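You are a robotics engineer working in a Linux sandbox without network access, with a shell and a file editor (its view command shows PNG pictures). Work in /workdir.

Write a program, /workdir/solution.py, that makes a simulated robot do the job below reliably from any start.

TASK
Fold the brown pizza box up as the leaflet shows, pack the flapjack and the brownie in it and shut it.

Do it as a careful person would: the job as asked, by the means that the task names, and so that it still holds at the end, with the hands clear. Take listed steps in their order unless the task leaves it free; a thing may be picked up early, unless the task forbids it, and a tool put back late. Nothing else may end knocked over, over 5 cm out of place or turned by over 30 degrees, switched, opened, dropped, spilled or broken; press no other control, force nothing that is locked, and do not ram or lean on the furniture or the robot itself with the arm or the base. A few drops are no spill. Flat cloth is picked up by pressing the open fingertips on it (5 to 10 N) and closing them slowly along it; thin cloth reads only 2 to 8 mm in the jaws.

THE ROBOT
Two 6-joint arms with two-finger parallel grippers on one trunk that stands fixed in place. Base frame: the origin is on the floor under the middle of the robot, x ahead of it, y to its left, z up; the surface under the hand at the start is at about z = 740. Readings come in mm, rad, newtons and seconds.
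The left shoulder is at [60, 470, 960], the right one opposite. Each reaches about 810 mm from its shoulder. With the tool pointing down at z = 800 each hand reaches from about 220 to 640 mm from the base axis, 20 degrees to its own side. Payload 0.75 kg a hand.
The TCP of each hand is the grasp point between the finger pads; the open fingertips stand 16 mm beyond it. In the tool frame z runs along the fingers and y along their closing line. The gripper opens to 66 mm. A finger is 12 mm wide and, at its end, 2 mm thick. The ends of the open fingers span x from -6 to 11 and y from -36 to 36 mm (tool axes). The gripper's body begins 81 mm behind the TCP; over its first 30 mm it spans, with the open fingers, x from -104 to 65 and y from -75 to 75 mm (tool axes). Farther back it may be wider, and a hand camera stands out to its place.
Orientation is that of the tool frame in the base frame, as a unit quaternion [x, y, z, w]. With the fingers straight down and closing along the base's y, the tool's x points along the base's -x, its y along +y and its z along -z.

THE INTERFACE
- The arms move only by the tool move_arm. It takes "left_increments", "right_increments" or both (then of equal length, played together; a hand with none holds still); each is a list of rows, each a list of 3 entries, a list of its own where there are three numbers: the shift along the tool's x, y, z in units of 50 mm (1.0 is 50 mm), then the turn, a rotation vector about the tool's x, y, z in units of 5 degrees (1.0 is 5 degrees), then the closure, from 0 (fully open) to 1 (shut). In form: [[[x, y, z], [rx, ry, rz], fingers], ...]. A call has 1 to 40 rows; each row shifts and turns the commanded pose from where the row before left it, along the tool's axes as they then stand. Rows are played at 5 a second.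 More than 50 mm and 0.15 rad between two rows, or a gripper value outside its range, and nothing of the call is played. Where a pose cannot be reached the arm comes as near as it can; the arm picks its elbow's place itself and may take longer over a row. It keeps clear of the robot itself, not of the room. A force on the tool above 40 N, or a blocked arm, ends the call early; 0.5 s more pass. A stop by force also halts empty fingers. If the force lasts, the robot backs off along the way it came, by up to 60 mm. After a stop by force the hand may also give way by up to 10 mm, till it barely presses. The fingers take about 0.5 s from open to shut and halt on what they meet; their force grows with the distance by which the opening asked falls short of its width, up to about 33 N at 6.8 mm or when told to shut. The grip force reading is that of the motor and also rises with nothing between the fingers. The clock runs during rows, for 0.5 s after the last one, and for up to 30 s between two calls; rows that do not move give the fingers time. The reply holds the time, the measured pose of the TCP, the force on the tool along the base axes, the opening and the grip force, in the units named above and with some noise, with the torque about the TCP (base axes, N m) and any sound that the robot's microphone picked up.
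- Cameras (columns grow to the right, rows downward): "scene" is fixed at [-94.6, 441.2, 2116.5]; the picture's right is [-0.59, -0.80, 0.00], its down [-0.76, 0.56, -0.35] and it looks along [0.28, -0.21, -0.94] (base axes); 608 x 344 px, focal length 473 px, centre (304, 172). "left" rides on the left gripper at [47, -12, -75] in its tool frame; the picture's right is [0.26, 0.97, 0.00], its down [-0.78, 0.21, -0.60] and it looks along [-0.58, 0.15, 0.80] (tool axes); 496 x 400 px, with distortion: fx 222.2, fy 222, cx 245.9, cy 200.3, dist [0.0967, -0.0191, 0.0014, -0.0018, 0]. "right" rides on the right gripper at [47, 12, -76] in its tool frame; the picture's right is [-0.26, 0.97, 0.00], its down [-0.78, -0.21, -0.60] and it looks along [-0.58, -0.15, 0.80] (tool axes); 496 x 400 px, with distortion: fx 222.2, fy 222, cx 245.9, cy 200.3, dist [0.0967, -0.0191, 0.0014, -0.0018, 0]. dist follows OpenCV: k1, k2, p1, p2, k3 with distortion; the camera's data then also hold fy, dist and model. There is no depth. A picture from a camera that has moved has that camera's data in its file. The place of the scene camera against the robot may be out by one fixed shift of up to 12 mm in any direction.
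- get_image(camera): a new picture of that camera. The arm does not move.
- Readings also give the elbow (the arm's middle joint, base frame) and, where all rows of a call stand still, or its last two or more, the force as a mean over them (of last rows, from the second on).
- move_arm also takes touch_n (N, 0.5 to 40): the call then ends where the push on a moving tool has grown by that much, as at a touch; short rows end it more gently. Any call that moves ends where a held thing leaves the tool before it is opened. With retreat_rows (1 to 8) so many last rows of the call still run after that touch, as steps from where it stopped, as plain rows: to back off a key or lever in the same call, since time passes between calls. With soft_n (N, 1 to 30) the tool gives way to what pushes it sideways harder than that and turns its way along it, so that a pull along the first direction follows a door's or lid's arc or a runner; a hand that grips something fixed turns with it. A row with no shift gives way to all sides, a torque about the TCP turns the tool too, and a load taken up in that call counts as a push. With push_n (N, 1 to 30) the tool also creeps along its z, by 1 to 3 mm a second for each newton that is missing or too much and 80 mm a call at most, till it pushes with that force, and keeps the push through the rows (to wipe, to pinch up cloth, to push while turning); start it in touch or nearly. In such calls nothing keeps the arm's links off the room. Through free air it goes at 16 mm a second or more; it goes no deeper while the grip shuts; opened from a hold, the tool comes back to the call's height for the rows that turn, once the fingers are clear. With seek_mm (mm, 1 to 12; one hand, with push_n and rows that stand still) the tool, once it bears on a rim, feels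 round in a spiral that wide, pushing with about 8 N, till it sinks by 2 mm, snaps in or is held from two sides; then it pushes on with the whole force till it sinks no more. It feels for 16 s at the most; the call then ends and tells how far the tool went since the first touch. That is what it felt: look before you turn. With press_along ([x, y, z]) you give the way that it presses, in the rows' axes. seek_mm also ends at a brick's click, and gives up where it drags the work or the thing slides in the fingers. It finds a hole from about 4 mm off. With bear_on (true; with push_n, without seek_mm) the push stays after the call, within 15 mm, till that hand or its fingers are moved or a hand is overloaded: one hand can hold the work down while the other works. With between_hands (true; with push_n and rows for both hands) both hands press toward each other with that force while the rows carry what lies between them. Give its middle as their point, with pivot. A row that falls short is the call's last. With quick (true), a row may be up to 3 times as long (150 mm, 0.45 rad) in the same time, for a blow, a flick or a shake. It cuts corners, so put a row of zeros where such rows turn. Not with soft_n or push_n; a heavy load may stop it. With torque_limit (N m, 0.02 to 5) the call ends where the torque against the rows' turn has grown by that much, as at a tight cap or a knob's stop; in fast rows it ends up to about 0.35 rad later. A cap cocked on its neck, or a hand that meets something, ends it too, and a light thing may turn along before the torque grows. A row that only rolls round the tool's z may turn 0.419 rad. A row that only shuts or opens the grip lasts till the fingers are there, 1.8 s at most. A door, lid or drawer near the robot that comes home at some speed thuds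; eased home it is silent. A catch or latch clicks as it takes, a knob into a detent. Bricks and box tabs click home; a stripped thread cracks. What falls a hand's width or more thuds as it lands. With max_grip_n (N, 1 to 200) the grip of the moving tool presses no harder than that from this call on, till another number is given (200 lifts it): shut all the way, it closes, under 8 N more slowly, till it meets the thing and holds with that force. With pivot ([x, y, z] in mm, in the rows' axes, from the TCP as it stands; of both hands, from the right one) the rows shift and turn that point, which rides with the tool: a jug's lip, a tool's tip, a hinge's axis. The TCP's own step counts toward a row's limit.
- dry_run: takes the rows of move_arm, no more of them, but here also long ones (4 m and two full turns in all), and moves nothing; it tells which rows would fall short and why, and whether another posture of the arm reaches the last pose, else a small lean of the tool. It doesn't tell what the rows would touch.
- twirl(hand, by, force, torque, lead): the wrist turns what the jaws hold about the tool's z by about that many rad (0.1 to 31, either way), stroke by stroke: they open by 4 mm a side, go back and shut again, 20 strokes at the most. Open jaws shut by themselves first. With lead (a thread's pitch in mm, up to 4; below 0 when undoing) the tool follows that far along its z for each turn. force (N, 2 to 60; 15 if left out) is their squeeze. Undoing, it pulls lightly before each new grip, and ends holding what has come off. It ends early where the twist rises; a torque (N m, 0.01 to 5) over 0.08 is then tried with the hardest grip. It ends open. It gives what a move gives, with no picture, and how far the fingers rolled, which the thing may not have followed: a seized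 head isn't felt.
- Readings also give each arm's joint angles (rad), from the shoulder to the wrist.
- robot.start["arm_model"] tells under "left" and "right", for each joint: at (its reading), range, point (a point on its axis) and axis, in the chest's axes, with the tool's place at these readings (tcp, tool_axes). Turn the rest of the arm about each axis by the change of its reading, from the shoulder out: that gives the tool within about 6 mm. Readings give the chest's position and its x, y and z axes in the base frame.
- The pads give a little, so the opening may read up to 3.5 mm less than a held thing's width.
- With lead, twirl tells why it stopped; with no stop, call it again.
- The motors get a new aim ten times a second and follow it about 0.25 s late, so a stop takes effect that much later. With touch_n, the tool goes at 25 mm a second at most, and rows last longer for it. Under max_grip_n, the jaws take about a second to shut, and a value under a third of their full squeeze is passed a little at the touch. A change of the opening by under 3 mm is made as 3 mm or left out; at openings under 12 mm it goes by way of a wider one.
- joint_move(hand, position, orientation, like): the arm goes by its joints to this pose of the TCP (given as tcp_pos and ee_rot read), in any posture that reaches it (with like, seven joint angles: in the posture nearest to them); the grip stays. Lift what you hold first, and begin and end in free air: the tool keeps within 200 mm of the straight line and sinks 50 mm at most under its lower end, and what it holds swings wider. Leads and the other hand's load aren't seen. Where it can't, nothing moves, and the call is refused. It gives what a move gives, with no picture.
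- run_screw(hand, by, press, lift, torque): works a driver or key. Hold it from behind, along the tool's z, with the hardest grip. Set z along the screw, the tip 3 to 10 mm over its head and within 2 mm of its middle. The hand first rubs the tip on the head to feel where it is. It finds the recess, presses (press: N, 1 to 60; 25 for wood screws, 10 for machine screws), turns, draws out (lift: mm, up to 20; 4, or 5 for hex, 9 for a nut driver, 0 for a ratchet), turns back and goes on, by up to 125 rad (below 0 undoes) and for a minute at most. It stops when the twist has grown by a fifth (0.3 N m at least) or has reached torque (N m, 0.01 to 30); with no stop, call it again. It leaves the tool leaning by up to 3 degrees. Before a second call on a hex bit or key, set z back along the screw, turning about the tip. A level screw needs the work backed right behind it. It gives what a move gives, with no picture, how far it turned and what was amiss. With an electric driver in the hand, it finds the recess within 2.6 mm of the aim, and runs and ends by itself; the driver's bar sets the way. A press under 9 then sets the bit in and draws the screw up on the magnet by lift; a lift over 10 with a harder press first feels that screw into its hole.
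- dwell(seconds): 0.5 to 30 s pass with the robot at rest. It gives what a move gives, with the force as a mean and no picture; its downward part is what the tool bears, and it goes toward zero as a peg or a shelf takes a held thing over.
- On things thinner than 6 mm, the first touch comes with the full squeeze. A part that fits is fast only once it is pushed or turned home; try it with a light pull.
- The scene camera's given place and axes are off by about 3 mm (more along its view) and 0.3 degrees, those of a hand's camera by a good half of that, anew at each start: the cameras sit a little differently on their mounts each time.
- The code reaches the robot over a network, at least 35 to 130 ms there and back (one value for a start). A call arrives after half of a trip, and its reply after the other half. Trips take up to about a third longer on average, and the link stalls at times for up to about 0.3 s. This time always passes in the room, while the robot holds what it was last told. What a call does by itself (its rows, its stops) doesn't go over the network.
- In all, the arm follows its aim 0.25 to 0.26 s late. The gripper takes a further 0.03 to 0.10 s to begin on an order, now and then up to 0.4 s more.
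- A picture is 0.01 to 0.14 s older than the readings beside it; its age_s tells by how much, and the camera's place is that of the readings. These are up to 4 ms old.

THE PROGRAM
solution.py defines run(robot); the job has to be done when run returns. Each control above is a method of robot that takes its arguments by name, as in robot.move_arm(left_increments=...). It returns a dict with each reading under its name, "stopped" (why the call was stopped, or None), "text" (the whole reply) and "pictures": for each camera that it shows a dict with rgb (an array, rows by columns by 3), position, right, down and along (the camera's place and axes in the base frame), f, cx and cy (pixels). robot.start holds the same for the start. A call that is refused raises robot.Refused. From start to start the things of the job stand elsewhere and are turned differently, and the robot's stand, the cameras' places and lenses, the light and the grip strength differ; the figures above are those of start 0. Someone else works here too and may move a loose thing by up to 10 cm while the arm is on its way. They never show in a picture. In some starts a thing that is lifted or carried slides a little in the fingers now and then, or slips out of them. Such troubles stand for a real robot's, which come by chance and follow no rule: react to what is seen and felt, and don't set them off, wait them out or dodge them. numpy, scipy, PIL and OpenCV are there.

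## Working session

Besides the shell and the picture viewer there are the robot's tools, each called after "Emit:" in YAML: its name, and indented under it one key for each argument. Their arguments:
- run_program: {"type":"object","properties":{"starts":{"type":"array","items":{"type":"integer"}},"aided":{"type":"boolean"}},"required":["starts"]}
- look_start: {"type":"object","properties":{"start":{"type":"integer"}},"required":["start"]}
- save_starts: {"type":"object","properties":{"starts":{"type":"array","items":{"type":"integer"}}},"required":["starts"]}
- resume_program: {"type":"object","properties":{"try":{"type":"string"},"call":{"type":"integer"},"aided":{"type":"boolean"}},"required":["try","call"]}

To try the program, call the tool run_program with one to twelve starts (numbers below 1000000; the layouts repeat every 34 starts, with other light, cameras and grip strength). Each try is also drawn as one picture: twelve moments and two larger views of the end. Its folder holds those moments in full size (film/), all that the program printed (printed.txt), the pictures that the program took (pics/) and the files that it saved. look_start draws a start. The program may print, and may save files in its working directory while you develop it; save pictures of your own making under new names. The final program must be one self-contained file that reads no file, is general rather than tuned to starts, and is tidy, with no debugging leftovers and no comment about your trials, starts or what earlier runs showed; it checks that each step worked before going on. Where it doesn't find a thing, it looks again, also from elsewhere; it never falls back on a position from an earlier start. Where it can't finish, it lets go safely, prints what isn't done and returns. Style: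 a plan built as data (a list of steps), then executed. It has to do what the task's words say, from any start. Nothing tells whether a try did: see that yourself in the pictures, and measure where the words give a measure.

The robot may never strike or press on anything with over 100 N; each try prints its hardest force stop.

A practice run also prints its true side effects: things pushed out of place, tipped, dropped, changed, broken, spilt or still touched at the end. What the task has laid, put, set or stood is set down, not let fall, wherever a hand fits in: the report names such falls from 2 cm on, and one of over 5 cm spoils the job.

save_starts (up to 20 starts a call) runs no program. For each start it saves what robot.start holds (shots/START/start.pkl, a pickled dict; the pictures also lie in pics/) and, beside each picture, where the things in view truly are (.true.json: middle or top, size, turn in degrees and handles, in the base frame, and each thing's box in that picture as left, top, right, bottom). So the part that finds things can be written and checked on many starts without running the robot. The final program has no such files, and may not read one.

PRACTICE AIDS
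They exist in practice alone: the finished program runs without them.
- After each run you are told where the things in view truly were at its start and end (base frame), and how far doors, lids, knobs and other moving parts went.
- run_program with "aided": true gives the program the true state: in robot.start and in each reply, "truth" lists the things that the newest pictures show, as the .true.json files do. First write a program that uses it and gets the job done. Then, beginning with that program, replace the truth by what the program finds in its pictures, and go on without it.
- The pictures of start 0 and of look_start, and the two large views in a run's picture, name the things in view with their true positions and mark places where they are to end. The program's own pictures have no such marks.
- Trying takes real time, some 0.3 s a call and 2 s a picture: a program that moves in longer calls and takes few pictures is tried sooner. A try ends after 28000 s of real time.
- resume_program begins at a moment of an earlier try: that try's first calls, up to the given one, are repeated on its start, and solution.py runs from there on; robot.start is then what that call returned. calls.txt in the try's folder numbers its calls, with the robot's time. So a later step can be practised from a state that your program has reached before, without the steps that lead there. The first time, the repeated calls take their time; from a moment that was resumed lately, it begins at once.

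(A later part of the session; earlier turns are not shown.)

```bash
cd /workdir; cat src/d_vision.py
```

```text
# ---------------------------------------------------------------- seeing

LEAFLET_WIDTH, LEAFLET_HEIGHT, LEAFLET_LEAN = 420.0, 265.0, 27.0
CELL = 4.0
MAP_X, MAP_Y = np.arange(-100, 1000, CELL), np.arange(-700, 900, CELL)
MAP = grid(MAP_X, MAP_Y).reshape(len(MAP_X), len(MAP_Y), 2)


class View:
    """A picture and the camera that took it."""

    def __init__(self, picture, arm=None):
        self.lens, self.arm = picture, arm
        self.read_q = arm.solve(arm.seat @ camera_pose(picture) @ inv(arm.mount))[0] if arm else None
        self.rgb = picture['rgb'].astype(np.float32)
        total = self.rgb.sum(2)
        self.brown = cv2.GaussianBlur((self.rgb[..., 0] - self.rgb[..., 2]) / (total + 30), (0, 0), .8)
        self.light = cv2.GaussianBlur(total / 3, (0, 0), .8)
        self.dark = .45 * np.percentile(self.light, 70)

    @property
    def pose(self):
        if self.arm is None:
            return camera_pose(self.lens)
        return self.arm.forward(self.read_q + self.arm.offset) @ self.arm.camera

    def project(self, points, pose):
        d = apply(inv(pose), points)
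        depth = np.maximum(d[..., 2], 1)
        x, y = d[..., 0] / depth, d[..., 1] / depth
        k1, k2, p1, p2, _ = self.lens.get('dist', [0] * 5)
        r2 = np.minimum(x * x + y * y, 3)
        radial, near = 1 + k1 * r2 + k2 * r2 * r2, r2 < 3
        x, y = (x * radial + near * (2 * p1 * x * y + p2 * (r2 + 2 * x * x)),
                y * radial + near * (2 * p2 * x * y + p1 * (r2 + 2 * y * y)))
        f, fy = self.lens['f'], self.lens.get('fy', self.lens['f'])
        return np.stack([x * f + self.lens['cx'], y * fy + self.lens['cy']], -1).clip(-3e4, 3e4)

    def in_the_open(self, points):
        """Which points the robot's plate does not hide."""
        eye = self.pose[:3, 3]
        crossing = points[..., 0] + (eye[0] - points[..., 0]) * (PLATE_TOP - 15 - TABLE) / max(eye[2] - TABLE, 120)
        return crossing > PLATE_FRONT - 10

    def silhouette(self, shape, state, pose):
        mask = np.zeros(self.light.shape, np.uint8)
        for part, border in zip(shape.parts(state), shape.border):
            for z in np.linspace(0, shape.thickness, 2 + int(shape.thickness / 4)):
                corners = self.project(apply(part, with_column(border, z)), pose)
                cv2.fillPoly(mask, [np.round(corners * 16).astype(np.int32)], 1, shift=4)
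        return mask

    def from_above(self, image, height=0.0):
        """The image laid out on the map of the table; not a number where it shows nothing."""
        points = with_column(MAP.reshape(-1, 2), TABLE + height)
        pixels = self.project(points, self.pose)
        pixels[~self.in_the_open(points)] = -9
        pixels = pixels.reshape(MAP.shape).astype(np.float32)
        return cv2.remap(image, pixels, None, cv2.INTER_LINEAR, borderValue=[np.nan] * 3)


def sample(image, pixels, outside=np.nan):
    return ndimage.map_coordinates(image, [pixels[..., 1], pixels[..., 0]], output=float, order=1, cval=outside)


def match_outline(view, shape, state, pose, reach):
    """Look for the step from brown to grey across the shape's silhouette, up to so many pixels off.

    Gives the points of the rim that ought to show, their panels, the way outward in the picture,
    and the pixels where the step was found (not a number where none was).
    """
    parts = shape.parts(state)[shape.owner]

    def world(points, z):
        return apply(parts, with_column(points, z)[:, None])[:, 0]

    def pixels(points, z):
        return view.project(world(points, z), pose)

    middle = pixels(shape.rim, shape.thickness / 2)
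    along = pixels(shape.rim + shape.normal[:, ::-1] * [-1, 1], shape.thickness / 2) - middle
    outward = unit(along[:, ::-1] * [-1, 1])
    facing = ((pixels(shape.rim + shape.normal, shape.thickness / 2) - middle) * outward).sum(1)
    outward *= np.sign(facing)[:, None]
    height = shape.thickness * (((pixels(shape.rim, shape.thickness) - middle) * outward).sum(1) > 0)
    at = pixels(shape.rim, height)
    covered = view.silhouette(shape, state, pose)
    shows = (abs(facing) > .12 * norm(along, axis=1)) & view.in_the_open(world(shape.rim, 0))
    for step in (2, 4):
        shows &= sample(covered, at + step * outward, 1) < .3
    shows &= (sample(view.light, at + 3 * outward, 0) > view.dark) & (sample(view.light, at - 3 * outward, 0) > 0)
    at, outward = at[shows], outward[shows]

    steps = np.arange(-reach - 3, reach + 3.1, .5)
    line = at[:, None] + outward[:, None] * steps[:, None]
    brown, light = sample(view.brown, line), sample(view.light, line)
    clear = (brown[:, :-12] - brown[:, 12:] > .06) & (light[:, 12:] > view.dark)
    slope = np.where(clear, brown[:, 4:-8] - brown[:, 8:-4], 0)
    best, each = slope.argmax(1).clip(1, slope.shape[1] - 2), np.arange(len(at))
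    before, peak, after = (slope[each, best + k] for k in (-1, 0, 1))
    found = (peak > .025) & (peak >= np.maximum(before, after))
    off = steps[6:-6][best] + .25 * (before - after) / np.minimum(before - 2 * peak + after, -1e-9)
    target = at + outward * np.where(found, off, np.nan)[:, None]
    return with_column(shape.rim, height)[shows], shape.owner[shows], outward, target


@dataclass
class Fit:
    state: np.ndarray
    cov: np.ndarray
    camera: np.ndarray
    camera_cov: np.ndarray
    hits: int                          # points of the rim that lie on an edge in the picture
    share: float                       # of all that ought to


def fit_outline(view, shape, state, cov, camera_spread, reaches):
    """The state of a thing and the pose of the camera that best explain its silhouette in a picture."""
    size, pose = len(state), view.pose
    start = np.r_[state, np.zeros(6)]
    prior = np.diag(np.r_[np.zeros(size), np.asarray(camera_spread, float) ** -2])
    prior[:size, :size] = inv(cov)
    x, information, misses = start.copy(), prior, np.zeros(0)
    for reach in reaches:
        points, owner, outward, target = match_outline(view, shape, x[:size], pose @ from_vector(x[size:]), reach)
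        found = np.isfinite(target[:, 0])
        misses = np.full(len(found), np.inf)
        if found.sum() < 8:
            break
        noise = max(.8, reach / 3)
        for _ in range(3):
            trials = x + .01 * np.vstack([np.zeros(len(x)), np.eye(len(x))])
            world = apply(shape.parts(trials[:, :size])[:, owner[found]], points[found, None])[..., 0, :]
            cameras = pose @ np.array([from_vector(v) for v in trials[:, size:]])
            errors = ((view.project(world, cameras) - target[found]) * outward[found]).sum(-1)
            slopes = (errors[1:] - errors[0]) / .01
            weights = 1 / (1 + (errors[0] / max(.6, reach / 5)) ** 2) / noise ** 2
            information = prior + (slopes * weights) @ slopes.T
            x -= np.linalg.solve(information, slopes @ (weights * errors[0]) + prior @ (x - start))
        misses[found] = abs(errors[0])
    cov, hits = inv(information), int((misses < 1.3).sum())
    return Fit(x[:size], cov[:size, :size], pose @ from_vector(x[size:]), cov[size:, size:], hits,
               hits / max(len(misses), 1))


def table_map(views, height=0.0):
    """Colours on the map, as multiples of the table's own; not a number where no picture shows anything."""
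    layers = [np.full(MAP.shape[:2] + (3,), np.nan)]
    for view in views:
        brown, light, rgb = (view.from_above(image, height) for image in (view.brown, view.light, view.rgb))
        lit = (light > view.dark) & (norm(MAP - [400, 100], axis=-1) < 450)
        if lit.sum() > 300:
            grey = np.percentile(brown[lit], 20)
            shown = (light > view.dark) | (brown > grey + .1)
            layers.append(np.where(shown[..., None], rgb / np.median(rgb[lit & (brown <= grey + .01)], 0), np.nan))
    layers = np.sort(layers, 0)
    count = np.isfinite(layers).sum(0, keepdims=True)
    return sum(np.take_along_axis(layers, k, 0)[0] for k in (count // 2, (count - 1) // 2)) / 2


def brownness(colours):
    return (colours[..., 0] - colours[..., 2]) / colours.sum(-1)


def vote(values, level, width):
    """From -1 well below the level to 1 well above it, and 0 where nothing is known."""
    return np.nan_to_num(np.clip((values - level) / width, -1, 1)).astype(np.float32)


def best_places(evidence, stencil, yaws, count, spacing):
    """The places (score, x, y, yaw) where a stencil, given for each yaw, agrees best with a map."""
    scores = np.array([cv2.filter2D(evidence, -1, stencil(yaw), borderType=cv2.BORDER_CONSTANT) for yaw in yaws])
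    places = []
    for _ in range(count):
        k, i, j = np.unravel_index(scores.argmax(), scores.shape)
        places.append((scores[k, i, j], MAP_X[i], MAP_Y[j], yaws[k]))
        alike = abs(wrap(yaws - yaws[k])) < spacing[1]
        scores[alike[:, None, None] & (norm(MAP - MAP[i, j], axis=-1) < spacing[0])] = -np.inf
    return places


def footprint_stencil(shape, angles, fringe):
    """Weights that add up to 1 over the shape as seen from above, and to -1 over a fringe round it."""
    def stencil(yaw):
        parts = shape.parts(shape.state(angles, (0, 0, yaw)))
        borders = [apply(p, with_column(b, 0))[:, 1::-1] / CELL for p, b in zip(parts, shape.border)]
        half = int(max(abs(b).max() for b in borders) + fringe / CELL + 2)
        inside = np.zeros((2 * half + 1,) * 2, np.uint8)
        for border in borders:
            cv2.fillPoly(inside, [np.round((border + half) * 16).astype(np.int32)], 1, shift=4)
        around = (ndimage.distance_transform_edt(1 - inside) <= fringe / CELL) & (inside == 0)
        return (inside / inside.sum() - around / around.sum()).astype(np.float32)
    return stencil


WIDE = (30, 30, 20, 12, 8, 5, 3, 3)
NARROW = (10, 10, 6, 4, 3, 3)
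SCENE = [7, 7, 7, .3, .3, .3]          # how far a camera's pose may be out: the scene's,
LOOSE = [12, 12, 12, 4, 4, 4]          # a hand's before its arm is calibrated,
TIGHT = [1, 1, 1, .2, .2, .2]          # and after


def find_blank(views):
    """The flat blank as seen before the arms are calibrated, or None. The first view is the scene's."""
    evidence = vote(brownness(table_map(views)), .09, .03)
    best, most = None, 60
    for _, *place in best_places(evidence, footprint_stencil(BOX, {}, 40), np.arange(-180, 180, 6.), 4, (60, 40)):
        blank, score = Thing(BOX, place), 0
        blank.expect_place(place, 25, 6)
        for view in views:
            fit = fit_outline(view, BOX, blank.state, blank.cov, *((LOOSE, WIDE) if view.arm else (SCENE, NARROW)))
            score += fit.hits * fit.share ** 2
            if fit.hits > 25 and fit.share > .45:
                blank.state, blank.cov = fit.state, fit.cov
        if score > most:
            best, most = blank, score
    return best


def find_leaflet(colours):
    """A frame at the middle of the leaflet's lower edge, or None."""
    def stencil(yaw):
        cells = grid(*[np.arange(-70, 71) * CELL] * 2)
        deep, along = (cells @ turn('z', yaw)[:2, :2]).T
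        within = abs(along) < LEAFLET_WIDTH / 2
        paper = within & (deep > 0) & (deep < 14)
        front = within & (deep < 0) & (deep > -24)
        ends = ~within & (abs(along) < LEAFLET_WIDTH / 2 + 50) & (abs(deep) < 14)
        return (paper / paper.sum() - (front / front.sum() + ends / ends.sum()) / 2).reshape(141, 141).astype(np.float32)

    score, *place = best_places(vote(colours[..., 2], 1.25, .2), stencil, np.arange(-90, 91, 1.5), 1, (0, 0))[0]
    find_leaflet.score = score
    return on_table(*place) if score > 1.2 else None


def find_edges(colours, leaflet, blank):
    """The table's near and far edge and its two ends, in the leaflet's frame."""
    grey = ndimage.binary_opening(ndimage.median_filter(np.nan_to_num(brownness(colours), nan=1), 3) < .025, iterations=3)
    labels = ndimage.label(grey & (colours[..., 2] < 1.3))[0]
    beside = apart(with_column(with_column(MAP.reshape(-1, 2), TABLE), 0), blank.balls()).reshape(labels.shape) < 40
    top = np.isin(labels, np.flatnonzero(np.bincount(labels[beside]) > 30)) & (labels > 0)
    deep, along, _ = apply(inv(leaflet), with_column(MAP[top], TABLE)).T
    return np.r_[np.percentile(deep, [.3, 99.5]), np.percentile(along, [.5, 99.5])]


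def find_bars(views, room, count):
    """Up to so many bars that lie on the table outside the box."""
    cells = with_column(MAP.reshape(-1, 2), TABLE)
    deep, along, _ = apply(inv(room.leaflet), cells).T
    hidden = (deep > -5) & (abs(along) < LEAFLET_WIDTH / 2 + deep / 3) | (room.support(cells) < -25)
    hidden |= apart(with_column(cells, 0), room.box.balls() * [1, 1, 0, 1] + [0, 0, TABLE, 0]) < 16
    evidence = vote(brownness(table_map(views, BAR.thickness / 2)), .075, .03)
    evidence[hidden.reshape(evidence.shape)] = -1
    bars = []
    for score, *place in best_places(evidence, footprint_stencil(BAR, {}, 16), np.arange(-90, 90, 6.), count, (50, 181)):
        bar = Thing(BAR, place)
        bar.expect_place(place, 8, 6)
        if score > 1 and sum(track(view, bar) for view in views if view.arm):
            bars.append(bar)
        find_bars.score = score
    return bars


def track(view, thing, reaches=NARROW):
    """Correct the belief about a thing by a picture. Tells whether the picture shows it where it was thought to be."""
    fit = fit_outline(view, thing.shape, thing.state, thing.cov, TIGHT, reaches)
    if fit.hits < 20 or fit.share < .55:
        return False
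    thing.state, thing.cov = fit.state, fit.cov
    return True


def calibrate(arms, views, blank):
    """Find the joint offsets and camera mounts that make all hand views agree on one flat blank."""
    joints, camera, seat = [1, .4, .55, 3, 1.8, 3], [1.3, 1.3, 3, .15, .15, .15], [4.5, 4.5, 1.5, .25, .25]
    spread = np.r_[np.tile(joints + camera + seat, 2), 30, 30, 6]
    place = blank.state[:3].copy()
    x = np.zeros(len(spread))

    def adopt(x):
        for arm, part in zip(arms, x[:-3].reshape(2, -1)):
            arm.offset, arm.camera = part[:6].copy(), arm.mount @ from_vector(part[6:12])
            arm.seat = shift(*arm.shoulder) @ from_vector(np.r_[part[12:], 0]) @ shift(*-arm.shoulder)
        blank.expect_place(place + x[-3:], .01, .001)

    def misfits(x):
        adopt(x)
        return np.concatenate([x / spread] + [weight @ to_vector(inv(blank.pose @ seen) @ view.pose)
                                              for view, seen, weight in sights])

    for reaches in (WIDE, WIDE[2:], NARROW):
        adopt(x)
        sights = []
        for view in views:
            fit = fit_outline(view, BOX, blank.state, blank.cov, [20, 20, 20, 5, 5, 5], reaches)
            if fit.hits > 40 and fit.share > .55:
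                cov = fit.camera_cov + np.diag([.4] * 3 + [.1] * 3) ** 2
                sights.append((view, inv(blank.pose) @ fit.camera, np.linalg.cholesky(inv(cov)).T))
        result = optimize.least_squares(misfits, x, loss='soft_l1', f_scale=2, x_scale=spread)
        x = result.x
    adopt(x)
    calibrate.debug = result, sights, spread, adopt
    return [sum(view.arm is arm for view, _, _ in sights) for arm in arms]
```

```bash
cd /workdir; cat dev/ops0.py; cat dev/exp.py dev/arm.py
```

```text
UP=np.array([0,0,1.])
def unit(v): return np.asarray(v,float)/np.linalg.norm(v)
def leaning(lean,side,flip=1):
    "hinge frame (x = push): fingers lean toward x and y; tool y = flip * push"
    d=unit([np.tan(np.radians(lean)),np.tan(np.radians(side)),-1]);y=unit(np.cross([0,1,0],d));y*=flip*np.sign(y[0])
    return np.array([np.cross(y,d),y,d]).T
def hinge(u,v,push): return T([u,v,0],rotv([0,0,np.radians(push)]))
class X:
    def __init__(s,robot):
        s.robot=robot;s.g=Rig(robot);cal12(s.g);s.log=open('log.txt','w');s.B=None;s.pt=np.zeros(3);s.F=np.eye(4)
    def look(s,*cams):
        s.g.snap(*cams);s.B=true_frame(s.g.r['truth'])
    def at(s,a): return (inv(s.F)@a.tip()@T(s.pt,np.eye(3)))[:3,3]
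    def show(s,tag,a): print(s.g.r['time_s'],tag,s.at(a).round(1),'F',s.F[:3,:3].T@a.force,state(s.g.r['truth']).replace(', 741.0','').replace('tilt0 ','')[3:],s.g.r['stopped'] or '',file=s.log,flush=True)
    def P(s,u,v,z,az,tilt,roll=0): return s.B@T([u,v,z],orient(az,tilt,roll))
    def up(s,a,h=90,**kw):
        s.g.go(a,a.goal,load=[0,0,0]);s.g.go(a,T(np.r_[a.goal[:2,3],740+h],a.goal[:3,:3]),**kw)
    def park(s,a):
        sg=1 if a.name=='left' else -1;s.up(a,150);s.g.jump(a,T([330,sg*260,920],orient(-sg*45,10)))
    def hold(s,a,u,v,az,tilt,roll=0,f=26,side=(0,0)):
        g=s.g;g.jump(a,s.P(u,v,110,az,tilt,roll));g.go(a,s.P(u,v,20,az,tilt,roll),grip=1);g.press(a,s.P(u,v,6,az,tilt,roll),f)
        if any(side): g.go(a,a.goal,load=s.B[:3,:3]@[side[0],side[1],-f])
    def drag(s,a,to):
        g=s.g;d=np.r_[to,0]-np.r_[s.B[:2,3],0];g.go(a,a.tip(),load=[0,0,-5]);g.go(a,T(a.goal[:3,3]+d,a.goal[:3,:3]),mm=8,load=unit(d)*4+[0,0,-5]);g.go(a,a.tip(),load=[0,0,0])
    def setup(s,H,O,flip):
        s.F=F=s.B@H;s.pt=pt=np.array([-5*np.sign(O[2,0])*(abs(O[2,0])>.05),-34*flip,0])
        def Q(x,z): return F@T([x,0,z],O)@T(-pt,np.eye(3))
        def A(th,r): t=np.radians(th);return Q(-r*np.cos(t),r*np.sin(t))
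        def ld(th,f,ft=0): t=np.radians(th);return F[:3,:3]@[f*np.cos(t)+ft*np.sin(t),0,-f*np.sin(t)+ft*np.cos(t)]
        return Q,A,ld
    def lift(s,a,Q,A,ld,r,N,top,lead,step=5):
        g=s.g
        g.go(a,Q(-r-14,a.goal[2,3]-740),Q(-r-12,20));g.go(a,Q(-r-9,4),mm=12);g.go(a,Q(-r-9,0))
        g.go(a,Q(-r,0),mm=3);g.go(a,a.goal,a.goal,a.goal,load=ld(0,N)+[0,0,-1]);s.show('push',a)
        for k in range(16):
            p=s.at(a);th=np.degrees(np.arctan2(p[2],-p[0]));rad=np.hypot(p[2],p[0])
            if rad<r-22 or th>top: break
            g.go(a,A(th+step*57/r,rad),mm=3,load=ld(th+lead,N,(min(0.33*(th+lead+3),5)+2)*min(1,57/r)));s.show(f' th{th:.0f}',a)
        s.show('lifted',a);return th,rad
    def crease(s,a,H,r,O,flip,top,N=20,wait=7):
        g=s.g;Q,A,ld=s.setup(H,O,flip)
        g.jump(a,Q(-r-12,90));a.grip=0
        th,rad=s.lift(a,Q,A,ld,r,N,23,0);g.take(s.robot.dwell(seconds=3))
        g.go(a,A(th,r+18),load=[0,0,0]);s.show('off',a)
        th,rad=s.lift(a,Q,A,ld,r,N*.7,28,10,8);rr=r-12
        g.go(a,A(50,rr),load=ld(50,0,4),mm=8)
        g.go(a,*[A(t,rr) for t in np.arange(58,top,8)],A(top,rr),mm=10,load=ld(top,0,4));s.show('over',a)
        g.take(s.robot.dwell(seconds=wait));s.show('held',a)
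        g.go(a,*[A(t,rr) for t in np.arange(top,top*.58-15,-10)],load=[0,0,0]);s.show('back',a)
        g.go(a,Q(s.at(a)[0]-8,r+30));s.show('free',a)
    def front(s,a,side,flip):
        g=s.g;H=hinge(0,-91.5,90);O=leaning(10,side,flip);Q,A,ld=s.setup(H,O,flip);r=120
        g.jump(a,Q(-r-12,90));a.grip=0
        th,rad=s.lift(a,Q,A,ld,r,11,28,0,8);g.take(s.robot.dwell(seconds=3))
        g.go(a,A(th,r+25),load=[0,0,0]);s.show('off',a)
        th,rad=s.lift(a,Q,A,ld,r,7,25,10,14)
        g.go(a,A(45,100),load=ld(45,0,2));s.show('45',a)
        g.go(a,A(60,100),A(75,100),load=ld(75,0,2));s.show('75',a)
        g.go(a,A(95,100),load=ld(90,0,2));g.take(s.robot.dwell(seconds=3));s.show('95',a);s.look('scene','left','right')
        g.go(a,A(70,100),A(45,105),A(42,150),Q(-150,140),load=[0,0,0]);s.show('free',a)
    def roll(s,a,side,flip):
        g=s.g;s.F=F=s.B@hinge(0,-91.5,90)
        def to(x,z,w,lean,f=0,**kw):
            s.pt=np.array([0,flip*w/2,0]);g.go(a,F@T([x,0,z],leaning(lean,side,flip))@T(-s.pt,np.eye(3)),mm=10,grip=1-w/66,load=F[:3,:3]@np.array(f if f else [0,0,0]),**kw);s.show(f'roll {x} {z} {w}',a)
        to(-110,140,66,10);to(-100,80,66,10);to(-50,92,66,10,[2,0,1]);to(-5,100,66,10,[2,0,0]);to(33,88,66,10,[3,0,-2]);s.look('left','right')
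        to(45,60,66,10,[2,0,-4]);s.look('left','right');to(43,42,58,10,[0,0,-4]);to(38,33,42,8,[2,0,-4]);s.look('left','right')
        to(28,26,30,4,[3,0,-3]);to(18,22,20,0,[4,0,-1]);to(9,22,4,0,[4,0,0]);g.go(a,a.goal,a.goal,a.goal,grip=1);s.show('squeezed',a);print(a.width,file=s.log);s.look('left','right')
        to(12,22,22,0);to(12,100,22,0);s.look('left','right','scene');s.show('rolled',a)
    def ear(s,a,su,sv,O,top=108,r=44,z=20,wait=6):
        g=s.g;s.F=s.B;s.pt=np.zeros(3)
        def A(th,z=z): t=np.radians(th);return s.B@T([su*(86.5+z*.17-r*np.sin(t)),sv*(88.3+r*np.cos(t)),z],O)
        g.jump(a,A(-70,100));g.go(a,A(-70),grip=1);s.show('ear',a)
        for lo,hi in((-50,60),(60,top)):
            g.go(a,*[A(t) for t in np.linspace(lo,hi,8)],mm=10);s.show(f'ear{hi}',a)
        g.take(s.robot.dwell(seconds=wait));s.show('held',a)
        g.go(a,*[A(t) for t in np.arange(top,25,-15)]);g.go(a,A(30,100));s.show('free',a)
    def twist(s,a,su,sv,flip,top=140,r=40,z=30,wait=7,wall=86,t0=0):
        g=s.g;s.F=s.B;s.pt=np.zeros(3)
        W=s.B@T([su*86.5,sv*88.3,1.5],rotv([0,su*np.radians(90-wall),0]))
        O=np.array([[0,flip,0],[flip,0,0],[0,0,-1.]])
        def A(th,z=z): return W@T([0,0,0],rotv([0,0,su*sv*np.radians(th)]))@T([0,sv*r,z],O)
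        pass
        g.jump(a,A(t0,100));g.go(a,A(t0),grip=.2);s.show('ear',a)
        g.go(a,a.goal,a.goal,grip=1);s.show(f'pinch {a.width}',a)
        for lo,hi in((t0+10,70),(80,top)):
            g.go(a,*[A(t) for t in np.linspace(lo,hi,7)],mm=10);s.show(f'ear{hi} {a.width}',a)
        g.take(s.robot.dwell(seconds=wait));s.show('held',a)
        g.go(a,*[A(t) for t in np.linspace(top,80,6)]);s.show('back',a);g.go(a,a.goal,a.goal,grip=.6);g.go(a,A(80,100));s.show('free',a)
    def flick(s,a,Q,A,ld,r,N,top,n=6,z0=-1.5):
        g=s.g
        g.go(a,Q(-r-14,a.goal[2,3]-740),Q(-r-12,20));g.go(a,Q(-r-9,4),mm=12);g.go(a,Q(-r-9,z0))
        g.go(a,Q(-r,z0),mm=3);g.go(a,Q(-r,0),Q(-r,0),load=ld(0,N));s.show('push',a);rad=-s.at(a)[0]
        rows=[]
        for t in np.linspace(0,top,n+1)[1:]: rows+=a.rows([A(t,rad)],load=ld(t,N,min(4,t/3)+1.5))
        g.play({a:rows});s.show('flick',a);p=s.at(a)
        return np.degrees(np.arctan2(p[2],-p[0])),np.hypot(p[2],p[0])
    def front(s,a,side,flip):
        g=s.g;O=leaning(10,side,flip);Q,A,ld=s.setup(hinge(0,-152,90),O,flip);r=59.5
        g.jump(a,Q(-r-12,90));a.grip=0
        th,rad=s.flick(a,Q,A,ld,r,18,45,8)
        g.go(a,A(th,r+25),load=[0,0,0]);s.show('off',a)
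        Q,A,ld=s.setup(hinge(0,-91.5,90),O,flip)
        g.go(a,Q(-140,60),Q(-140,20),Q(-135,3));g.go(a,Q(-112,1),mm=6);s.show('under',a)
        g.go(a,A(10,108),A(25,102),A(45,100),load=ld(45,0,2),mm=10);s.show('45',a)
        g.go(a,A(60,100),A(75,100),load=ld(75,0,2));s.show('75',a)
        g.go(a,A(95,100),load=ld(90,0,2));g.take(s.robot.dwell(seconds=3));s.show('95',a);s.look('scene','left','right')
        g.go(a,A(70,100),A(45,105),A(42,150),Q(-150,140),load=[0,0,0]);s.show('free',a)
    def over(s,a,H,O,flip,top,rr=48,wait=7):
        g=s.g;Q,A,ld=s.setup(H,O,flip)
        g.jump(a,Q(-45,100));a.grip=0;g.go(a,A(45,rr+5))
        g.go(a,*[A(t,rr) for t in np.arange(58,135,8)],A(135,rr),mm=10,load=ld(135,0,4));s.show('135',a)
        g.go(a,A(142,rr),A(top,rr),load=ld(top,0,10));s.show('top',a);f=10
        for k in range(4):
            p=s.at(a);th=np.degrees(np.arctan2(p[2],-p[0]))
            if th>top-1.5: break
            f+=4;g.go(a,a.goal,load=ld(top,0,f));s.show(f'more th{th:.0f} f{f}',a)
        g.take(s.robot.dwell(seconds=wait));s.show('held',a)
        g.go(a,*[A(t,rr) for t in np.arange(top,70,-10)],load=[0,0,0]);s.show('back',a)
        g.go(a,Q(s.at(a)[0]-8,90));s.show('free',a)
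    def roll(s,a,side,flip,rho=20):
        g=s.g;s.F=F=s.B@hinge(0,-91.5,90)
        def to(x,z,w,lean,f=0,**kw):
            s.pt=np.array([0,flip*w/2,0]);g.go(a,F@T([x,0,z],leaning(lean,side,flip))@T(-s.pt,np.eye(3)),mm=8,grip=1-w/66,load=F[:3,:3]@np.array(f if f else [0,0,0]),**kw);s.show(f'roll {x:.0f} {z:.0f} {w}',a)
        to(-110,140,66,10);to(-95,75,66,10);to(-50,78,66,10,[2,0,1]);to(-3,58.6+rho,66,10,[4,0,0])
        for t in (20,40,60,80,100,115):
            t=np.radians(t);to(rho*np.sin(t),58.6+rho*np.cos(t),66,10,[12*np.cos(t),0,-12*np.sin(t)])
        g.take(s.robot.dwell(seconds=5));s.show('held',a)
        to(26,38,66,8,[-3,0,-6]);to(28,28,66,4,[-3,0,-3]);to(16,22,66,0,[-4,0,-1]);g.snap('left')
        s.pt=np.zeros(3);G=F@T([3.5,0,22],leaning(0,side,flip));g.go(a,G,grip=.6,load=[0,0,0]);s.show('half',a);g.go(a,G,G,G,G,grip=1);s.show('squeezed',a);print(a.width,file=s.log);s.look('left','right')
        g.go(a,G,G,G,grip=.6);s.up(a,100);s.look('left','right','scene');s.show('rolled',a)
    def front(s,a,b,side,flip):
        g=s.g;O=np.array([[0,-1,0],[-1,0,0],[0,0,-1.]]);W=lambda z:s.B@T([-86.5,10,z],O)
        g.jump(b,W(100));g.go(b,W(30),grip=.3);g.go(b,b.goal,b.goal,grip=1)
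        P=s.B@T([0,372,0],np.eye(3));g.go(b,P@T([0,0,0],rotv([-np.radians(4.5),0,0]))@inv(P)@W(30),mm=6);s.show('lifted',b)
        s.F=F=s.B@hinge(0,-91.5,90);s.pt=np.array([0,-flip*33,0])
        def Q(x,z,lean): return F@T([x,0,z],leaning(lean,side,flip))@T(-s.pt,np.eye(3))
        def A(th,r,lean): t=np.radians(th);return Q(-r*np.cos(t),r*np.sin(t),lean)
        g.jump(a,Q(-175,60,50));a.grip=0;g.go(a,Q(-165,8,50),Q(-100,8,50),Q(-95,18,50),mm=10);s.show('under',a);s.look('right','scene')
        s.B=F@inv(hinge(0,-91.5,90))
        g.go(b,W(32),mm=6);g.go(b,b.goal,b.goal,b.goal,grip=.3);g.go(b,W(100));s.show('down',a)
        s.hold(b,0,30,-90,25,-90,f=20,side=(0,-3));s.show('held',a)
        g.go(a,A(25,95,45),A(45,92,35),A(60,90,25),A(75,90,15),mm=10);s.show('75',a)
        g.go(a,A(92,90,10));g.take(s.robot.dwell(seconds=3));s.show('92',a)
        g.go(a,A(70,90,10),A(45,105,10),A(42,150,10),Q(-150,140,10));s.show('free',a);s.look('right','scene')
    def roll(s,a,side,flip,rho=24):
        g=s.g;s.F=F=s.B@hinge(0,-91.5,90)
        def to(x,z,w,lean,f=0,**kw):
            s.pt=np.array([0,flip*w/2,0]);g.go(a,F@T([x,0,z],leaning(lean,side,flip))@T(-s.pt,np.eye(3)),mm=8,grip=1-w/66,load=F[:3,:3]@np.array(f if f else [0,0,0]),**kw);s.show(f'roll {x:.0f} {z:.0f} {w}',a)
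        to(-110,140,66,25);to(-95,70,66,25);to(-50,75,66,25,[2,0,0]);to(-3,58.6+rho,66,25,[4,0,0])
        for t in (20,40,60,80,100,120):
            t=np.radians(t);to(rho*np.sin(t),58.6+rho*np.cos(t),66,25 if t<.5 else 15,[6*np.cos(t)+2,0,-6*np.sin(t)])
        to(28,36,66,8,[0,0,-4]);to(28,28,66,4,[0,0,-3]);g.snap('left')
        s.pt=np.zeros(3);G=F@T([3.5,0,22],leaning(0,side,flip));g.go(a,F@T([8,0,24],leaning(0,side,flip)),grip=.4,load=[0,0,0]);s.show('half',a);g.go(a,G,G,G,G,grip=1);s.show('squeezed',a);print(a.width,file=s.log);s.look('left','right')
        g.go(a,G,G,G,grip=.6);s.up(a,100);s.look('left','right','scene');s.show('rolled',a)
    def carry(s,a,su,v,flip,to,yaw):
        g=s.g;O=np.array([[0,flip,0],[flip,0,0],[0,0,-1.]]);W=lambda B,z:B@T([su*86.5,v,z],O);B2=T([*to,740],rotv([0,0,np.radians(yaw)]))
        g.jump(a,W(s.B,100));g.go(a,W(s.B,32),grip=.3);g.go(a,a.goal,a.goal,grip=1)
        g.go(a,W(s.B,35),W(B2,35),W(B2,32),mm=12);g.go(a,a.goal,a.goal,a.goal,grip=.3);g.go(a,W(B2,100))
    def crease(s,a,H,r,O,flip,top,N=18,wait=7,peak=50):
        g=s.g;Q,A,ld=s.setup(H,O,flip)
        g.jump(a,Q(-r-12,90));a.grip=0
        th,rad=s.flick(a,Q,A,ld,r,N,peak,8)
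        g.go(a,A(th,r+22),load=[0,0,0]);s.show('off',a);rr=r-12
        g.go(a,Q(-r-14,35),Q(-r-12,3),A(3,r));g.go(a,A(15,r-4),A(30,r-9),A(45,rr),load=ld(45,0,3),mm=6);s.show('45',a)
        g.go(a,*[A(t,rr) for t in np.arange(55,top,8)],A(top,rr),mm=10,load=ld(top,0,5));s.show('over',a)
        g.take(s.robot.dwell(seconds=wait));s.show('held',a)
        g.go(a,*[A(t,rr) for t in np.arange(top,top*.58-15,-10)],load=[0,0,0])
        g.go(a,Q(s.at(a)[0]-8,r+30));s.show('free',a)
    def shut(s,a,b):
        g=s.g;s.F=s.B;s.pt=np.zeros(3);B=s.B
        Rx=lambda d:T([0,0,0],rotv([np.radians(d),0,0]));Tv=lambda v,z=0,u=0:T([u,v,z],np.eye(3))
        def lid(bw,l): return B@Tv(91.5,1.5)@Rx(bw)@Tv(57.1)@Rx(l)
        O=np.array([[0,-1,0],[-1,0,0],[0,0,-1.]]);W=lambda z:B@Tv(-50,32,-86.5)@Rx(25)@T([0,0,z],-O*[1,1,-1])
        g.jump(b,W(70));g.go(b,W(0),grip=.3);g.go(b,b.goal,b.goal,grip=1,load=[0,0,-5]);s.show('pinch',b)
        K=lambda bw,l,z=0:lid(bw,l)@Tv(130,22+z,-82)@Rx(-20)@T([0,0,0],O)
        g.jump(a,K(0,0,70));g.go(a,K(0,0),grip=.3);g.go(a,a.goal,a.goal,grip=1)
        g.go(a,*[K(t,min(t/5,8)) for t in range(5,56,5)],mm=15);s.show('raised',a);g.take(s.robot.dwell(seconds=4))
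        g.go(a,*[K(t,0) for t in range(50,29,-5)]);g.go(a,a.goal,a.goal,grip=.3);g.go(a,K(30,0,70));s.look('scene','left');s.show('free',a)
        def P(bw,l,r,off,tilt): return T((lid(bw,l)@Tv(r,-1.5-off))[:3,3],B[:3,:3]@orient(-90,tilt,0))
        g.jump(a,P(25,0,250,0,70));g.go(a,P(22,0,230,12,70),P(24,0,150,12,75),grip=1);s.show('under',a)
        for bw,l,r,tilt in((40,5,150,75),(60,8,140,70),(80,8,130,60),(90,15,125,55),(90,30,125,45),(90,45,125,35)):
            g.go(a,P(bw,l,r,0,tilt),mm=12);s.show(f'push {bw} {l}',a)
        g.go(b,b.goal,b.goal,grip=.3,load=[0,0,0]);g.go(b,W(80));s.park(b);s.look('scene','right')
        for l,r,tilt in((60,130,30),(70,135,25),(76,140,25),(82,140,25),(90,140,25)):
            g.go(a,P(90,l,r,0,tilt),mm=6);s.show(f'push {l}',a)
        for f in (5,12): g.go(a,a.goal,a.goal,load=[0,0,-f]);s.show(f'press {f}',a)
        g.take(s.robot.dwell(seconds=8));s.up(a,160);s.park(a);g.take(s.robot.dwell(seconds=5));s.look('scene','left','right');s.show('shut',a)
    def over2(s,a,H,O,flip,top,rr=38,wait=7):
        g=s.g;Q,A,ld=s.setup(H,O,flip)
        g.jump(a,Q(-60,100));a.grip=0;g.go(a,Q(-64,30),Q(-62,3),A(5,47),A(25,rr+3))
        g.go(a,*[A(t,rr) for t in np.arange(35,top,8)],A(top,rr),mm=10,load=ld(top,0,5));s.show('over',a)
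        g.take(s.robot.dwell(seconds=wait));s.show('held',a)
        g.go(a,*[A(t,rr) for t in np.arange(top,top*.58-15,-10)],load=[0,0,0])
        g.go(a,Q(s.at(a)[0]-8,90));s.show('free',a)
    def shut2(s,a,b):
        g=s.g;s.F=s.B;s.pt=np.zeros(3);B=s.B
        Rx=lambda d:T([0,0,0],rotv([np.radians(d),0,0]));Tv=lambda v,z=0,u=0:T([u,v,z],np.eye(3))
        def lid(bw,l): return B@Tv(91.5,1.5)@Rx(bw)@Tv(57.1)@Rx(l)
        def P(bw,l,r,off,tilt): return T((lid(bw,l)@Tv(r,-1.5-off))[:3,3],B[:3,:3]@orient(-90,tilt,0))
        g.jump(a,s.P(0,375,70,-90,55));g.go(a,s.P(0,365,15,-90,55),s.P(0,295,17,-90,55),grip=1,mm=10);s.show('under',a)
        for bw,l,r,tilt in((20,3,145,58),(40,8,145,60),(60,12,140,60),(80,14,135,55),(90,20,130,50),(90,32,130,45),(90,45,130,35)):
            g.go(a,P(bw,l,r,0,tilt),mm=12);s.show(f'push {bw} {l}',a)
        g.take(s.robot.dwell(seconds=5))
        g.go(b,b.goal,b.goal,grip=.3,load=[0,0,0]);g.go(b,b.goal@T([0,0,-80],np.eye(3)));s.park(b);s.look('scene','right');s.show('alone',a)
        for l,r,tilt in((60,130,30),(70,130,25),(76,130,25),(82,130,25),(86,130,25),(90,130,25)):
            g.go(a,P(90,l,r,0,tilt),mm=6);s.show(f'push {l}',a)
        for f in (5,12): g.go(a,a.goal,a.goal,load=[0,0,-f]);s.show(f'press {f}',a)
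        g.take(s.robot.dwell(seconds=8));s.look('scene','right');s.up(a,160);s.show('up',a);s.park(a);g.take(s.robot.dwell(seconds=5));s.look('scene','left','right');s.show('shut',a)
    def shut2(s,a,b):
        g=s.g;s.F=s.B;s.pt=np.zeros(3);B=s.B
        Rx=lambda d:T([0,0,0],rotv([np.radians(d),0,0]));Tv=lambda v,z=0,u=0:T([u,v,z],np.eye(3))
        def lid(bw,l): return B@Tv(91.5,1.5)@Rx(bw)@Tv(57.1)@Rx(l)
        def P(bw,l,r,off,tilt): return T((lid(bw,l)@Tv(r,-1.5-off))[:3,3],B[:3,:3]@orient(-90,tilt,0))
        W=lambda z:s.P(-86.5,-40,40,90,45,180)@T([0,0,-z],np.eye(3))
        g.jump(b,W(70));g.go(b,W(0),grip=.3);g.go(b,b.goal,b.goal,grip=1,load=[0,0,-4]);s.show('pinch',b)
        g.jump(a,s.P(0,385,70,-90,55));g.go(a,s.P(0,375,15,-90,55),s.P(0,295,17,-90,55),grip=1,mm=10);s.show('under',a)
        for bw,l,r,tilt in((40,8,145,60),(80,14,135,55),(90,20,130,50),(90,32,130,45),(90,50,130,35)):
            g.go(a,P(bw,l,r,0,tilt),mm=12);s.show(f'push {bw} {l}',a)
        g.take(s.robot.dwell(seconds=5))
        g.go(b,b.goal,b.goal,grip=.6,load=[0,0,0]);g.go(b,W(100));s.look('scene','right');s.show('alone',a)
        for l,r,tilt in((60,130,30),(70,130,25),(76,130,25),(82,130,25),(86,130,25),(90,130,25)):
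            g.go(a,P(90,l,r,0,tilt),mm=6);s.show(f'push {l}',a)
        for f in (5,12): g.go(a,a.goal,a.goal,load=[0,0,-f]);s.show(f'press {f}',a)
        g.take(s.robot.dwell(seconds=8));s.look('scene','right');s.up(a,160);s.show('up',a);s.park(a);g.take(s.robot.dwell(seconds=5));s.look('scene','left','right');s.show('shut',a)
    def shut3(s,a,b):
        g=s.g;s.F=s.B;s.pt=np.zeros(3);B=s.B
        Rx=lambda d:T([0,0,0],rotv([np.radians(d),0,0]));Tv=lambda v,z=0,u=0:T([u,v,z],np.eye(3))
        def lid(bw,l): return B@Tv(91.5,1.5)@Rx(bw)@Tv(57.1)@Rx(l)
        def P(bw,l,r,off,tilt): return T((lid(bw,l)@Tv(r,-1.5-off))[:3,3],B[:3,:3]@orient(-90,tilt,0))
        W=lambda z:s.P(-86.5,-30,38,90,45,180)@T([0,0,-z],np.eye(3))
        g.jump(b,W(70));g.go(b,W(0),grip=.3);g.go(b,b.goal,b.goal,grip=1,load=[0,0,-2]);s.show('pinch',b)
        O=np.array([[0,-1,0],[-1,0,0],[0,0,-1.]])
        K=lambda bw,l,z=0:lid(bw,l)@Tv(115,25+z,-82)@Rx(-20)@T([0,0,0],O)
        g.jump(a,K(0,0,70));g.go(a,K(0,0),grip=.3);g.go(a,a.goal,a.goal,grip=1)
        g.go(a,*[K(t,min(t/4,12)) for t in range(5,56,5)],mm=15);s.show('raised',a);g.take(s.robot.dwell(seconds=6))
        g.go(a,*[K(t,0) for t in range(50,19,-5)]);g.go(a,a.goal,a.goal,grip=.3);g.go(a,K(20,0,80));s.look('scene','left');s.show('free',a)
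        g.jump(a,s.P(0,400,120,-90,55));g.go(a,s.P(0,400,15,-90,55),s.P(0,295,17,-90,55),grip=1,mm=12);s.show('under',a)
        for bw,l,r,tilt in((40,8,145,60),(80,14,135,55),(90,20,130,50),(90,42,130,35)):
            g.go(a,P(bw,l,r,0,tilt),mm=12);s.show(f'push {bw} {l}',a)
        g.take(s.robot.dwell(seconds=5))
        g.go(b,b.goal,b.goal,grip=.6,load=[0,0,0]);g.go(b,W(110));s.look('scene','right');s.show('alone',a)
        for l,r,tilt in((55,130,30),(68,130,25)):
            g.go(a,P(90,l,r,0,tilt),mm=6);s.show(f'push {l}',a)
        g.take(s.robot.dwell(seconds=8));g.go(a,P(90,55,130,0,30),P(90,30,130,0,35),P(90,20,130,30,35));s.look('scene','left','right');s.show('off',a)
    def tuck(s,a,b,flip,e=30,sf=31,top=112):
        g=s.g;s.F=B=s.B;s.pt=np.zeros(3)
        g.go(b,s.P(0,150,140,-90,30),s.P(0,125,45,-90,30),s.P(0,96,45,-90,30),grip=1);s.show('block',b)
        def V(beta,t,w,f=0):
            be=np.radians(beta);U=np.array([0,91.5-(173.4-e)*np.cos(be)+1.5*np.sin(be),58.6+(173.4-e)*np.sin(be)+1.5*np.cos(be)])
            s.pt=np.array([0,flip*w/2,0]);O=orient(90,t,90);O=O if O[1,1]*flip>0 else orient(90,t,-90)
            return B@T(U,O)@T(-s.pt,np.eye(3))
        def to(beta,t,w,f=(0,0),mm=8):
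            G=V(beta,t,w);ra=a.rows(a.path([G],mm),1-w/66,B[:3,:3]@[0,f[0],-f[1]]);rb=b.rows([b.goal]*len(ra),None,B[:3,:3]@[0,-f[0],0])
            g.play({a:ra,b:rb});s.show(f'V {beta} {t} {w}',a)
        g.jump(a,T([0,0,30],np.eye(3))@V(50,30,66));a.grip=0
        to(50,30,66);to(35,30,66,(0,2));to(26,32,60,(2,2));s.look('right');to(24,33,48,(5,2));to(22,35,37,(7,3));s.look("right");to(16,41,37,(7,3));to(12,44,37,(7,3));s.look('right')
        to(12,25,50,(0,3));to(11,12,66,(0,3));s.look('right');to(5,10,66,(0,4));to(0,10,66,(0,8));g.take(s.robot.dwell(seconds=8));s.show('held',a)
        to(3,10,66);to(25,10,66);g.go(b,s.P(0,125,45,-90,30));s.park(b);s.park(a);g.take(s.robot.dwell(seconds=10));s.look('scene','left','right');s.show('shut',a)
    def tuck(s,a,b,flip,e=30):
        g=s.g;s.F=B=s.B;s.pt=np.zeros(3)
        Rx=lambda d:T([0,0,0],rotv([np.radians(d),0,0]));Tv=lambda v,z=0,u=0:T([u,v,z],np.eye(3))
        def lid(bw,l): return B@Tv(91.5,1.5)@Rx(bw)@Tv(57.1)@Rx(l)
        def P(bw,l,r,off,tilt): return T((lid(bw,l)@Tv(r,-1.5-off))[:3,3],B[:3,:3]@orient(-90,tilt,0))
        g.go(b,P(90,42,125,0,45),P(90,52,110,0,50),P(90,62,95,0,55),mm=8);s.show('low',b);s.look('scene','right');B=s.F=s.B
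        def V(beta,t,w,f=0):
            be=np.radians(beta);U=np.array([0,91.5-(173.4-e)*np.cos(be)+1.5*np.sin(be),58.6+(173.4-e)*np.sin(be)+1.5*np.cos(be)])
            s.pt=np.array([0,flip*w/2,0]);O=orient(90,t,90);O=O if O[1,1]*flip>0 else orient(90,t,-90)
            return B@T(U,O)@T(-s.pt,np.eye(3))
        def to(beta,t,w,f=(0,0),mm=8):
            G=V(beta,t,w);ra=a.rows(a.path([G],mm),1-w/66,B[:3,:3]@[0,f[0],-f[1]]);rb=b.rows([b.goal]*len(ra),None,B[:3,:3]@[0,-f[0],0])
            g.play({a:ra,b:rb});s.show(f'V {beta} {t} {w}',a)
        g.go(a,a.goal@T([0,0,-30],np.eye(3)));g.jump(a,T([0,-90,50],np.eye(3))@V(36,30,66));a.grip=0
        to(38,30,66);to(25,30,66,(0,2));s.look('right')
        g.go(b,P(90,62,80,20,55),s.P(0,125,100,-90,50),s.P(0,125,45,-90,35),s.P(0,96,45,-90,30),grip=1);s.show('block',a)
        to(24,33,52,(4,2));to(22,35,37,(7,3));s.look('right');to(16,41,37,(7,3));to(12,44,37,(7,3));s.look('right')
        to(12,25,50,(0,3));to(11,12,66,(0,3));s.look('right');to(5,10,66,(0,4));to(0,10,66,(0,8));g.take(s.robot.dwell(seconds=8));s.show('held',a)
        to(3,10,66);to(25,10,66);g.go(b,s.P(0,125,45,-90,30));s.park(b);s.park(a);g.take(s.robot.dwell(seconds=10));s.look('scene','left','right');s.show('shut',a)
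REF={'':(0,0),'right side':(86.5,0),'left side':(-86.5,0),'back wall':(0,91.5),'front wall':(0,-91.5)}
SHORT={'right side':'RS','left side':'LS','back wall':'BW','front wall':'FW','inner wall':'IW','wall top':'WT','lid':'LID','right back ear':'rbe','left back ear':'lbe','right front ear':'rfe','left front ear':'lfe','lid flap':'FL','right lid wing':'rw','left lid wing':'lw'}
def true_frame(truth):
    t={x['name'][16:]:x for x in truth if x['name'].startswith('brown pizza box')}
    A=np.array([REF[k] for k in REF if k in t]);B=np.array([t[k].get('pivot',t[k]['centre'])[:2] for k in REF if k in t])
    if len(A)<2: return T(np.r_[t['']['centre'][:2],740],rotv([0,0,np.radians(t['']['yaw'])]))
    a=A-A.mean(0);b=B-B.mean(0);ang=np.arctan2((a[:,0]*b[:,1]-a[:,1]*b[:,0]).sum(),(a*b).sum());R=rotv([0,0,ang])
    return T(np.r_[B.mean(0)-R[:2,:2]@A.mean(0),740],R)
def state(truth):
    t={x['name'][16:]:x for x in truth if x['name'].startswith('brown pizza box')}
    b=t.get('');return (f"box{b['centre']} yaw{b['yaw']} tilt{b['tilt']} " if b else '')+' '.join(f"{SHORT[k]}={t[k]['now']:.0f}" for k in SHORT if k in t and abs(t[k]['now'])>.5)
CAL12={'left':[-27,21,-30,24,72,5,15,1,-71,7,1,-5],'right':[-14,5,1,13,21,13,-5,15,-9,-1,-1,13]}
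def cal12(rig):
    for a in(rig.L,rig.R):
        x=np.array(CAL12[a.name])/1e3;a.off=x[:6];a.fix=T(x[6:9]*100,rotv(x[9:12]));a.goal=a.tip();a.cmd=a.command(a.q);a.grip=float(a.width<30)
def aim(az,tilt,push):
    "fingers toward az by tilt; tool +y as near to the push azimuth as can be"
    d=orient(az,tilt)[:,2];n=np.array([np.cos(np.radians(push)),np.sin(np.radians(push)),0]);h=np.cross([0,0,1],n)
    y=np.cross(h,d);y*=np.sign(y@n)/np.linalg.norm(y);return np.array([np.cross(y,d),y,d]).T
def ang(truth,name):
    return next((x['now'] for x in truth if x['name']=='brown pizza box '+name),None)
SAG=np.array([0,-2.6,-3.0,-6,-3,0])*1e-3
PLAY=np.array([4.2,0.7,2.5,3.4,3.0,6.0])*1e-3
PLAY_LOAD=np.array([0,1.6,2.2,0,0,0])*1e-3
GIVE=np.array([11,4.5,4.7,10,9.5,50])*1e-3
TIP=T([5,0,16],np.eye(3))
inv=np.linalg.inv
class Arm:
    def __init__(s,robot,name):
        s.robot=robot;s.name=name;s.kin=Kin(robot.start['arm_model'][name],np.array([0,0,960.]))
        s.off=np.zeros(6);s.fix=np.eye(4);s.grip=0.;s.cmd=None;s.way=np.zeros(6);s.read(robot.start);s.goal=s.tip();s.qgoal=s.q;s.trim=np.zeros(6);s.load=np.zeros(3)
    def read(s,r):
        s.M=pose(r,s.name);s.q,_=s.kin.ik(s.M,joints(r,s.name));s.force=np.array(r[s.name+'_wrist_force']);s.width=r[s.name+'_grip_width']
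    def tip(s): return s.kin.fk(s.q+s.off)@s.fix@TIP
    def weight(s,q):
        M,p,a=s.kin.chain(q);ms=[(p[1]+p[2])/2,(p[2]+p[4])/2,M[:3,3]-M[:3,2]*120]
        return np.array([sum(np.cross(c-p[j],[0,0,-9.8*m])@a[j] for c,m,f in zip(ms,(.8,.8,.9),(1,3,5)) if f>=j)/1e3 for j in range(6)])
    def solve(s,G,q):
        q,e=s.kin.ik(G@inv(TIP)@inv(s.fix),q+s.off); return q-s.off,e
    def command(s,q):
        g=s.weight(q);M,J=s.kin.jac(q);tau=(J[:3].T@s.load+J[3:].T@np.cross(M[:3,:3]@TIP[:3,3],s.load))/1e3
        return s.kin.fk(q+SAG*g+GIVE*tau+s.way*(PLAY+PLAY_LOAD*np.abs(g))+s.trim)
    def rows(s,poses,grip=None,load=None):
        out=[];l0=s.load;l1=l0 if load is None else np.array(load,float)
        if grip is not None: s.grip=grip
        for k,G in enumerate(poses):
            s.load=l0+(l1-l0)*(k+1)/len(poses)
            q,e=s.solve(G,s.qgoal)
            if e>1: print('UNREACHABLE',s.name,G[:3,3],round(e,1))
            s.way=np.clip(s.way+(q-s.qgoal)/0.002,-1,1);s.qgoal=q;s.goal=G
            C=s.command(q)
            for P in steps(s.cmd,C,48,0.145): out.append(row(s.cmd,P,s.grip));s.cmd=P
        return out
    def path(s,goals,mm=20,rad=0.1):
        P=[];A=s.goal
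        for G in goals: P+=steps(A,G,mm,rad);A=G
        return P
class Rig:
    def __init__(s,robot):
        s.robot=robot;s.L=Arm(robot,'left');s.R=Arm(robot,'right');s.r=robot.start;s.jumping=False
    def take(s,r):
        s.r=r;s.L.read(r);s.R.read(r)
        with open('trace.txt','a') as f:
            for a in (s.L,s.R):
                if a.cmd is not None and not s.jumping: print(a.name,r['time_s'],*np.r_[a.kin.ik(a.cmd,a.q)[0],a.q,a.force,r[a.name+'_wrist_torque'],a.load,a.way].round(5),file=f)
        if r['stopped']: print('STOPPED',r['stopped'])
        for line in r['text'].split('\n'):
            if line and not line.startswith(('left_','right_','time_s','chest','left joints','right joints','stops so far','stopped')): print('TEXT',r['time_s'],line[:200])
    def play(s,rows,**kw):
        n=max(len(v) for v in rows.values())
        for a,v in rows.items(): v+=[[[0,0,0],[0,0,0],a.grip]]*(n-len(v))
        for i in range(0,n,40): s.take(s.robot.move_arm(**{a.name+'_increments':v[i:i+40] for a,v in rows.items()},**kw))
    def go(s,a,*goals,mm=20,grip=None,load=None,**kw): s.play({a:a.rows(a.path(goals,mm),grip,load)},**kw)
    def jump(s,a,G,seed=None):
        qs=[q-a.off for q in a.kin.postures(G@inv(TIP)@inv(a.fix))]
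        if not qs: print('NO IK',a.name,G[:3,3]);raise RuntimeError
        q,e=a.solve(G,min(qs,key=lambda q:abs(q[3])) if seed is None else seed)
        a.way=np.sign(q-a.q);C=a.command(q)
        a.cmd=C
        s.take(s.robot.joint_move(hand=a.name,position=C[:3,3].tolist(),orientation=Rot.from_matrix(C[:3,:3]).as_quat().tolist(),like=np.insert(q,2,0).tolist()))
        a.cmd=C;a.goal=G;a.qgoal=q
    def press(s,a,G,force):
        s.go(a,T(G[:3,3]+[0,0,8],G[:3,:3]));s.go(a,T(G[:3,3]+[0,0,-3],G[:3,:3]),mm=4);s.go(a,a.goal,a.goal,load=[0,0,-force])
    def snap(s,*cams):
        for c in cams: s.r=s.r|s.robot.get_image(camera=c)
```

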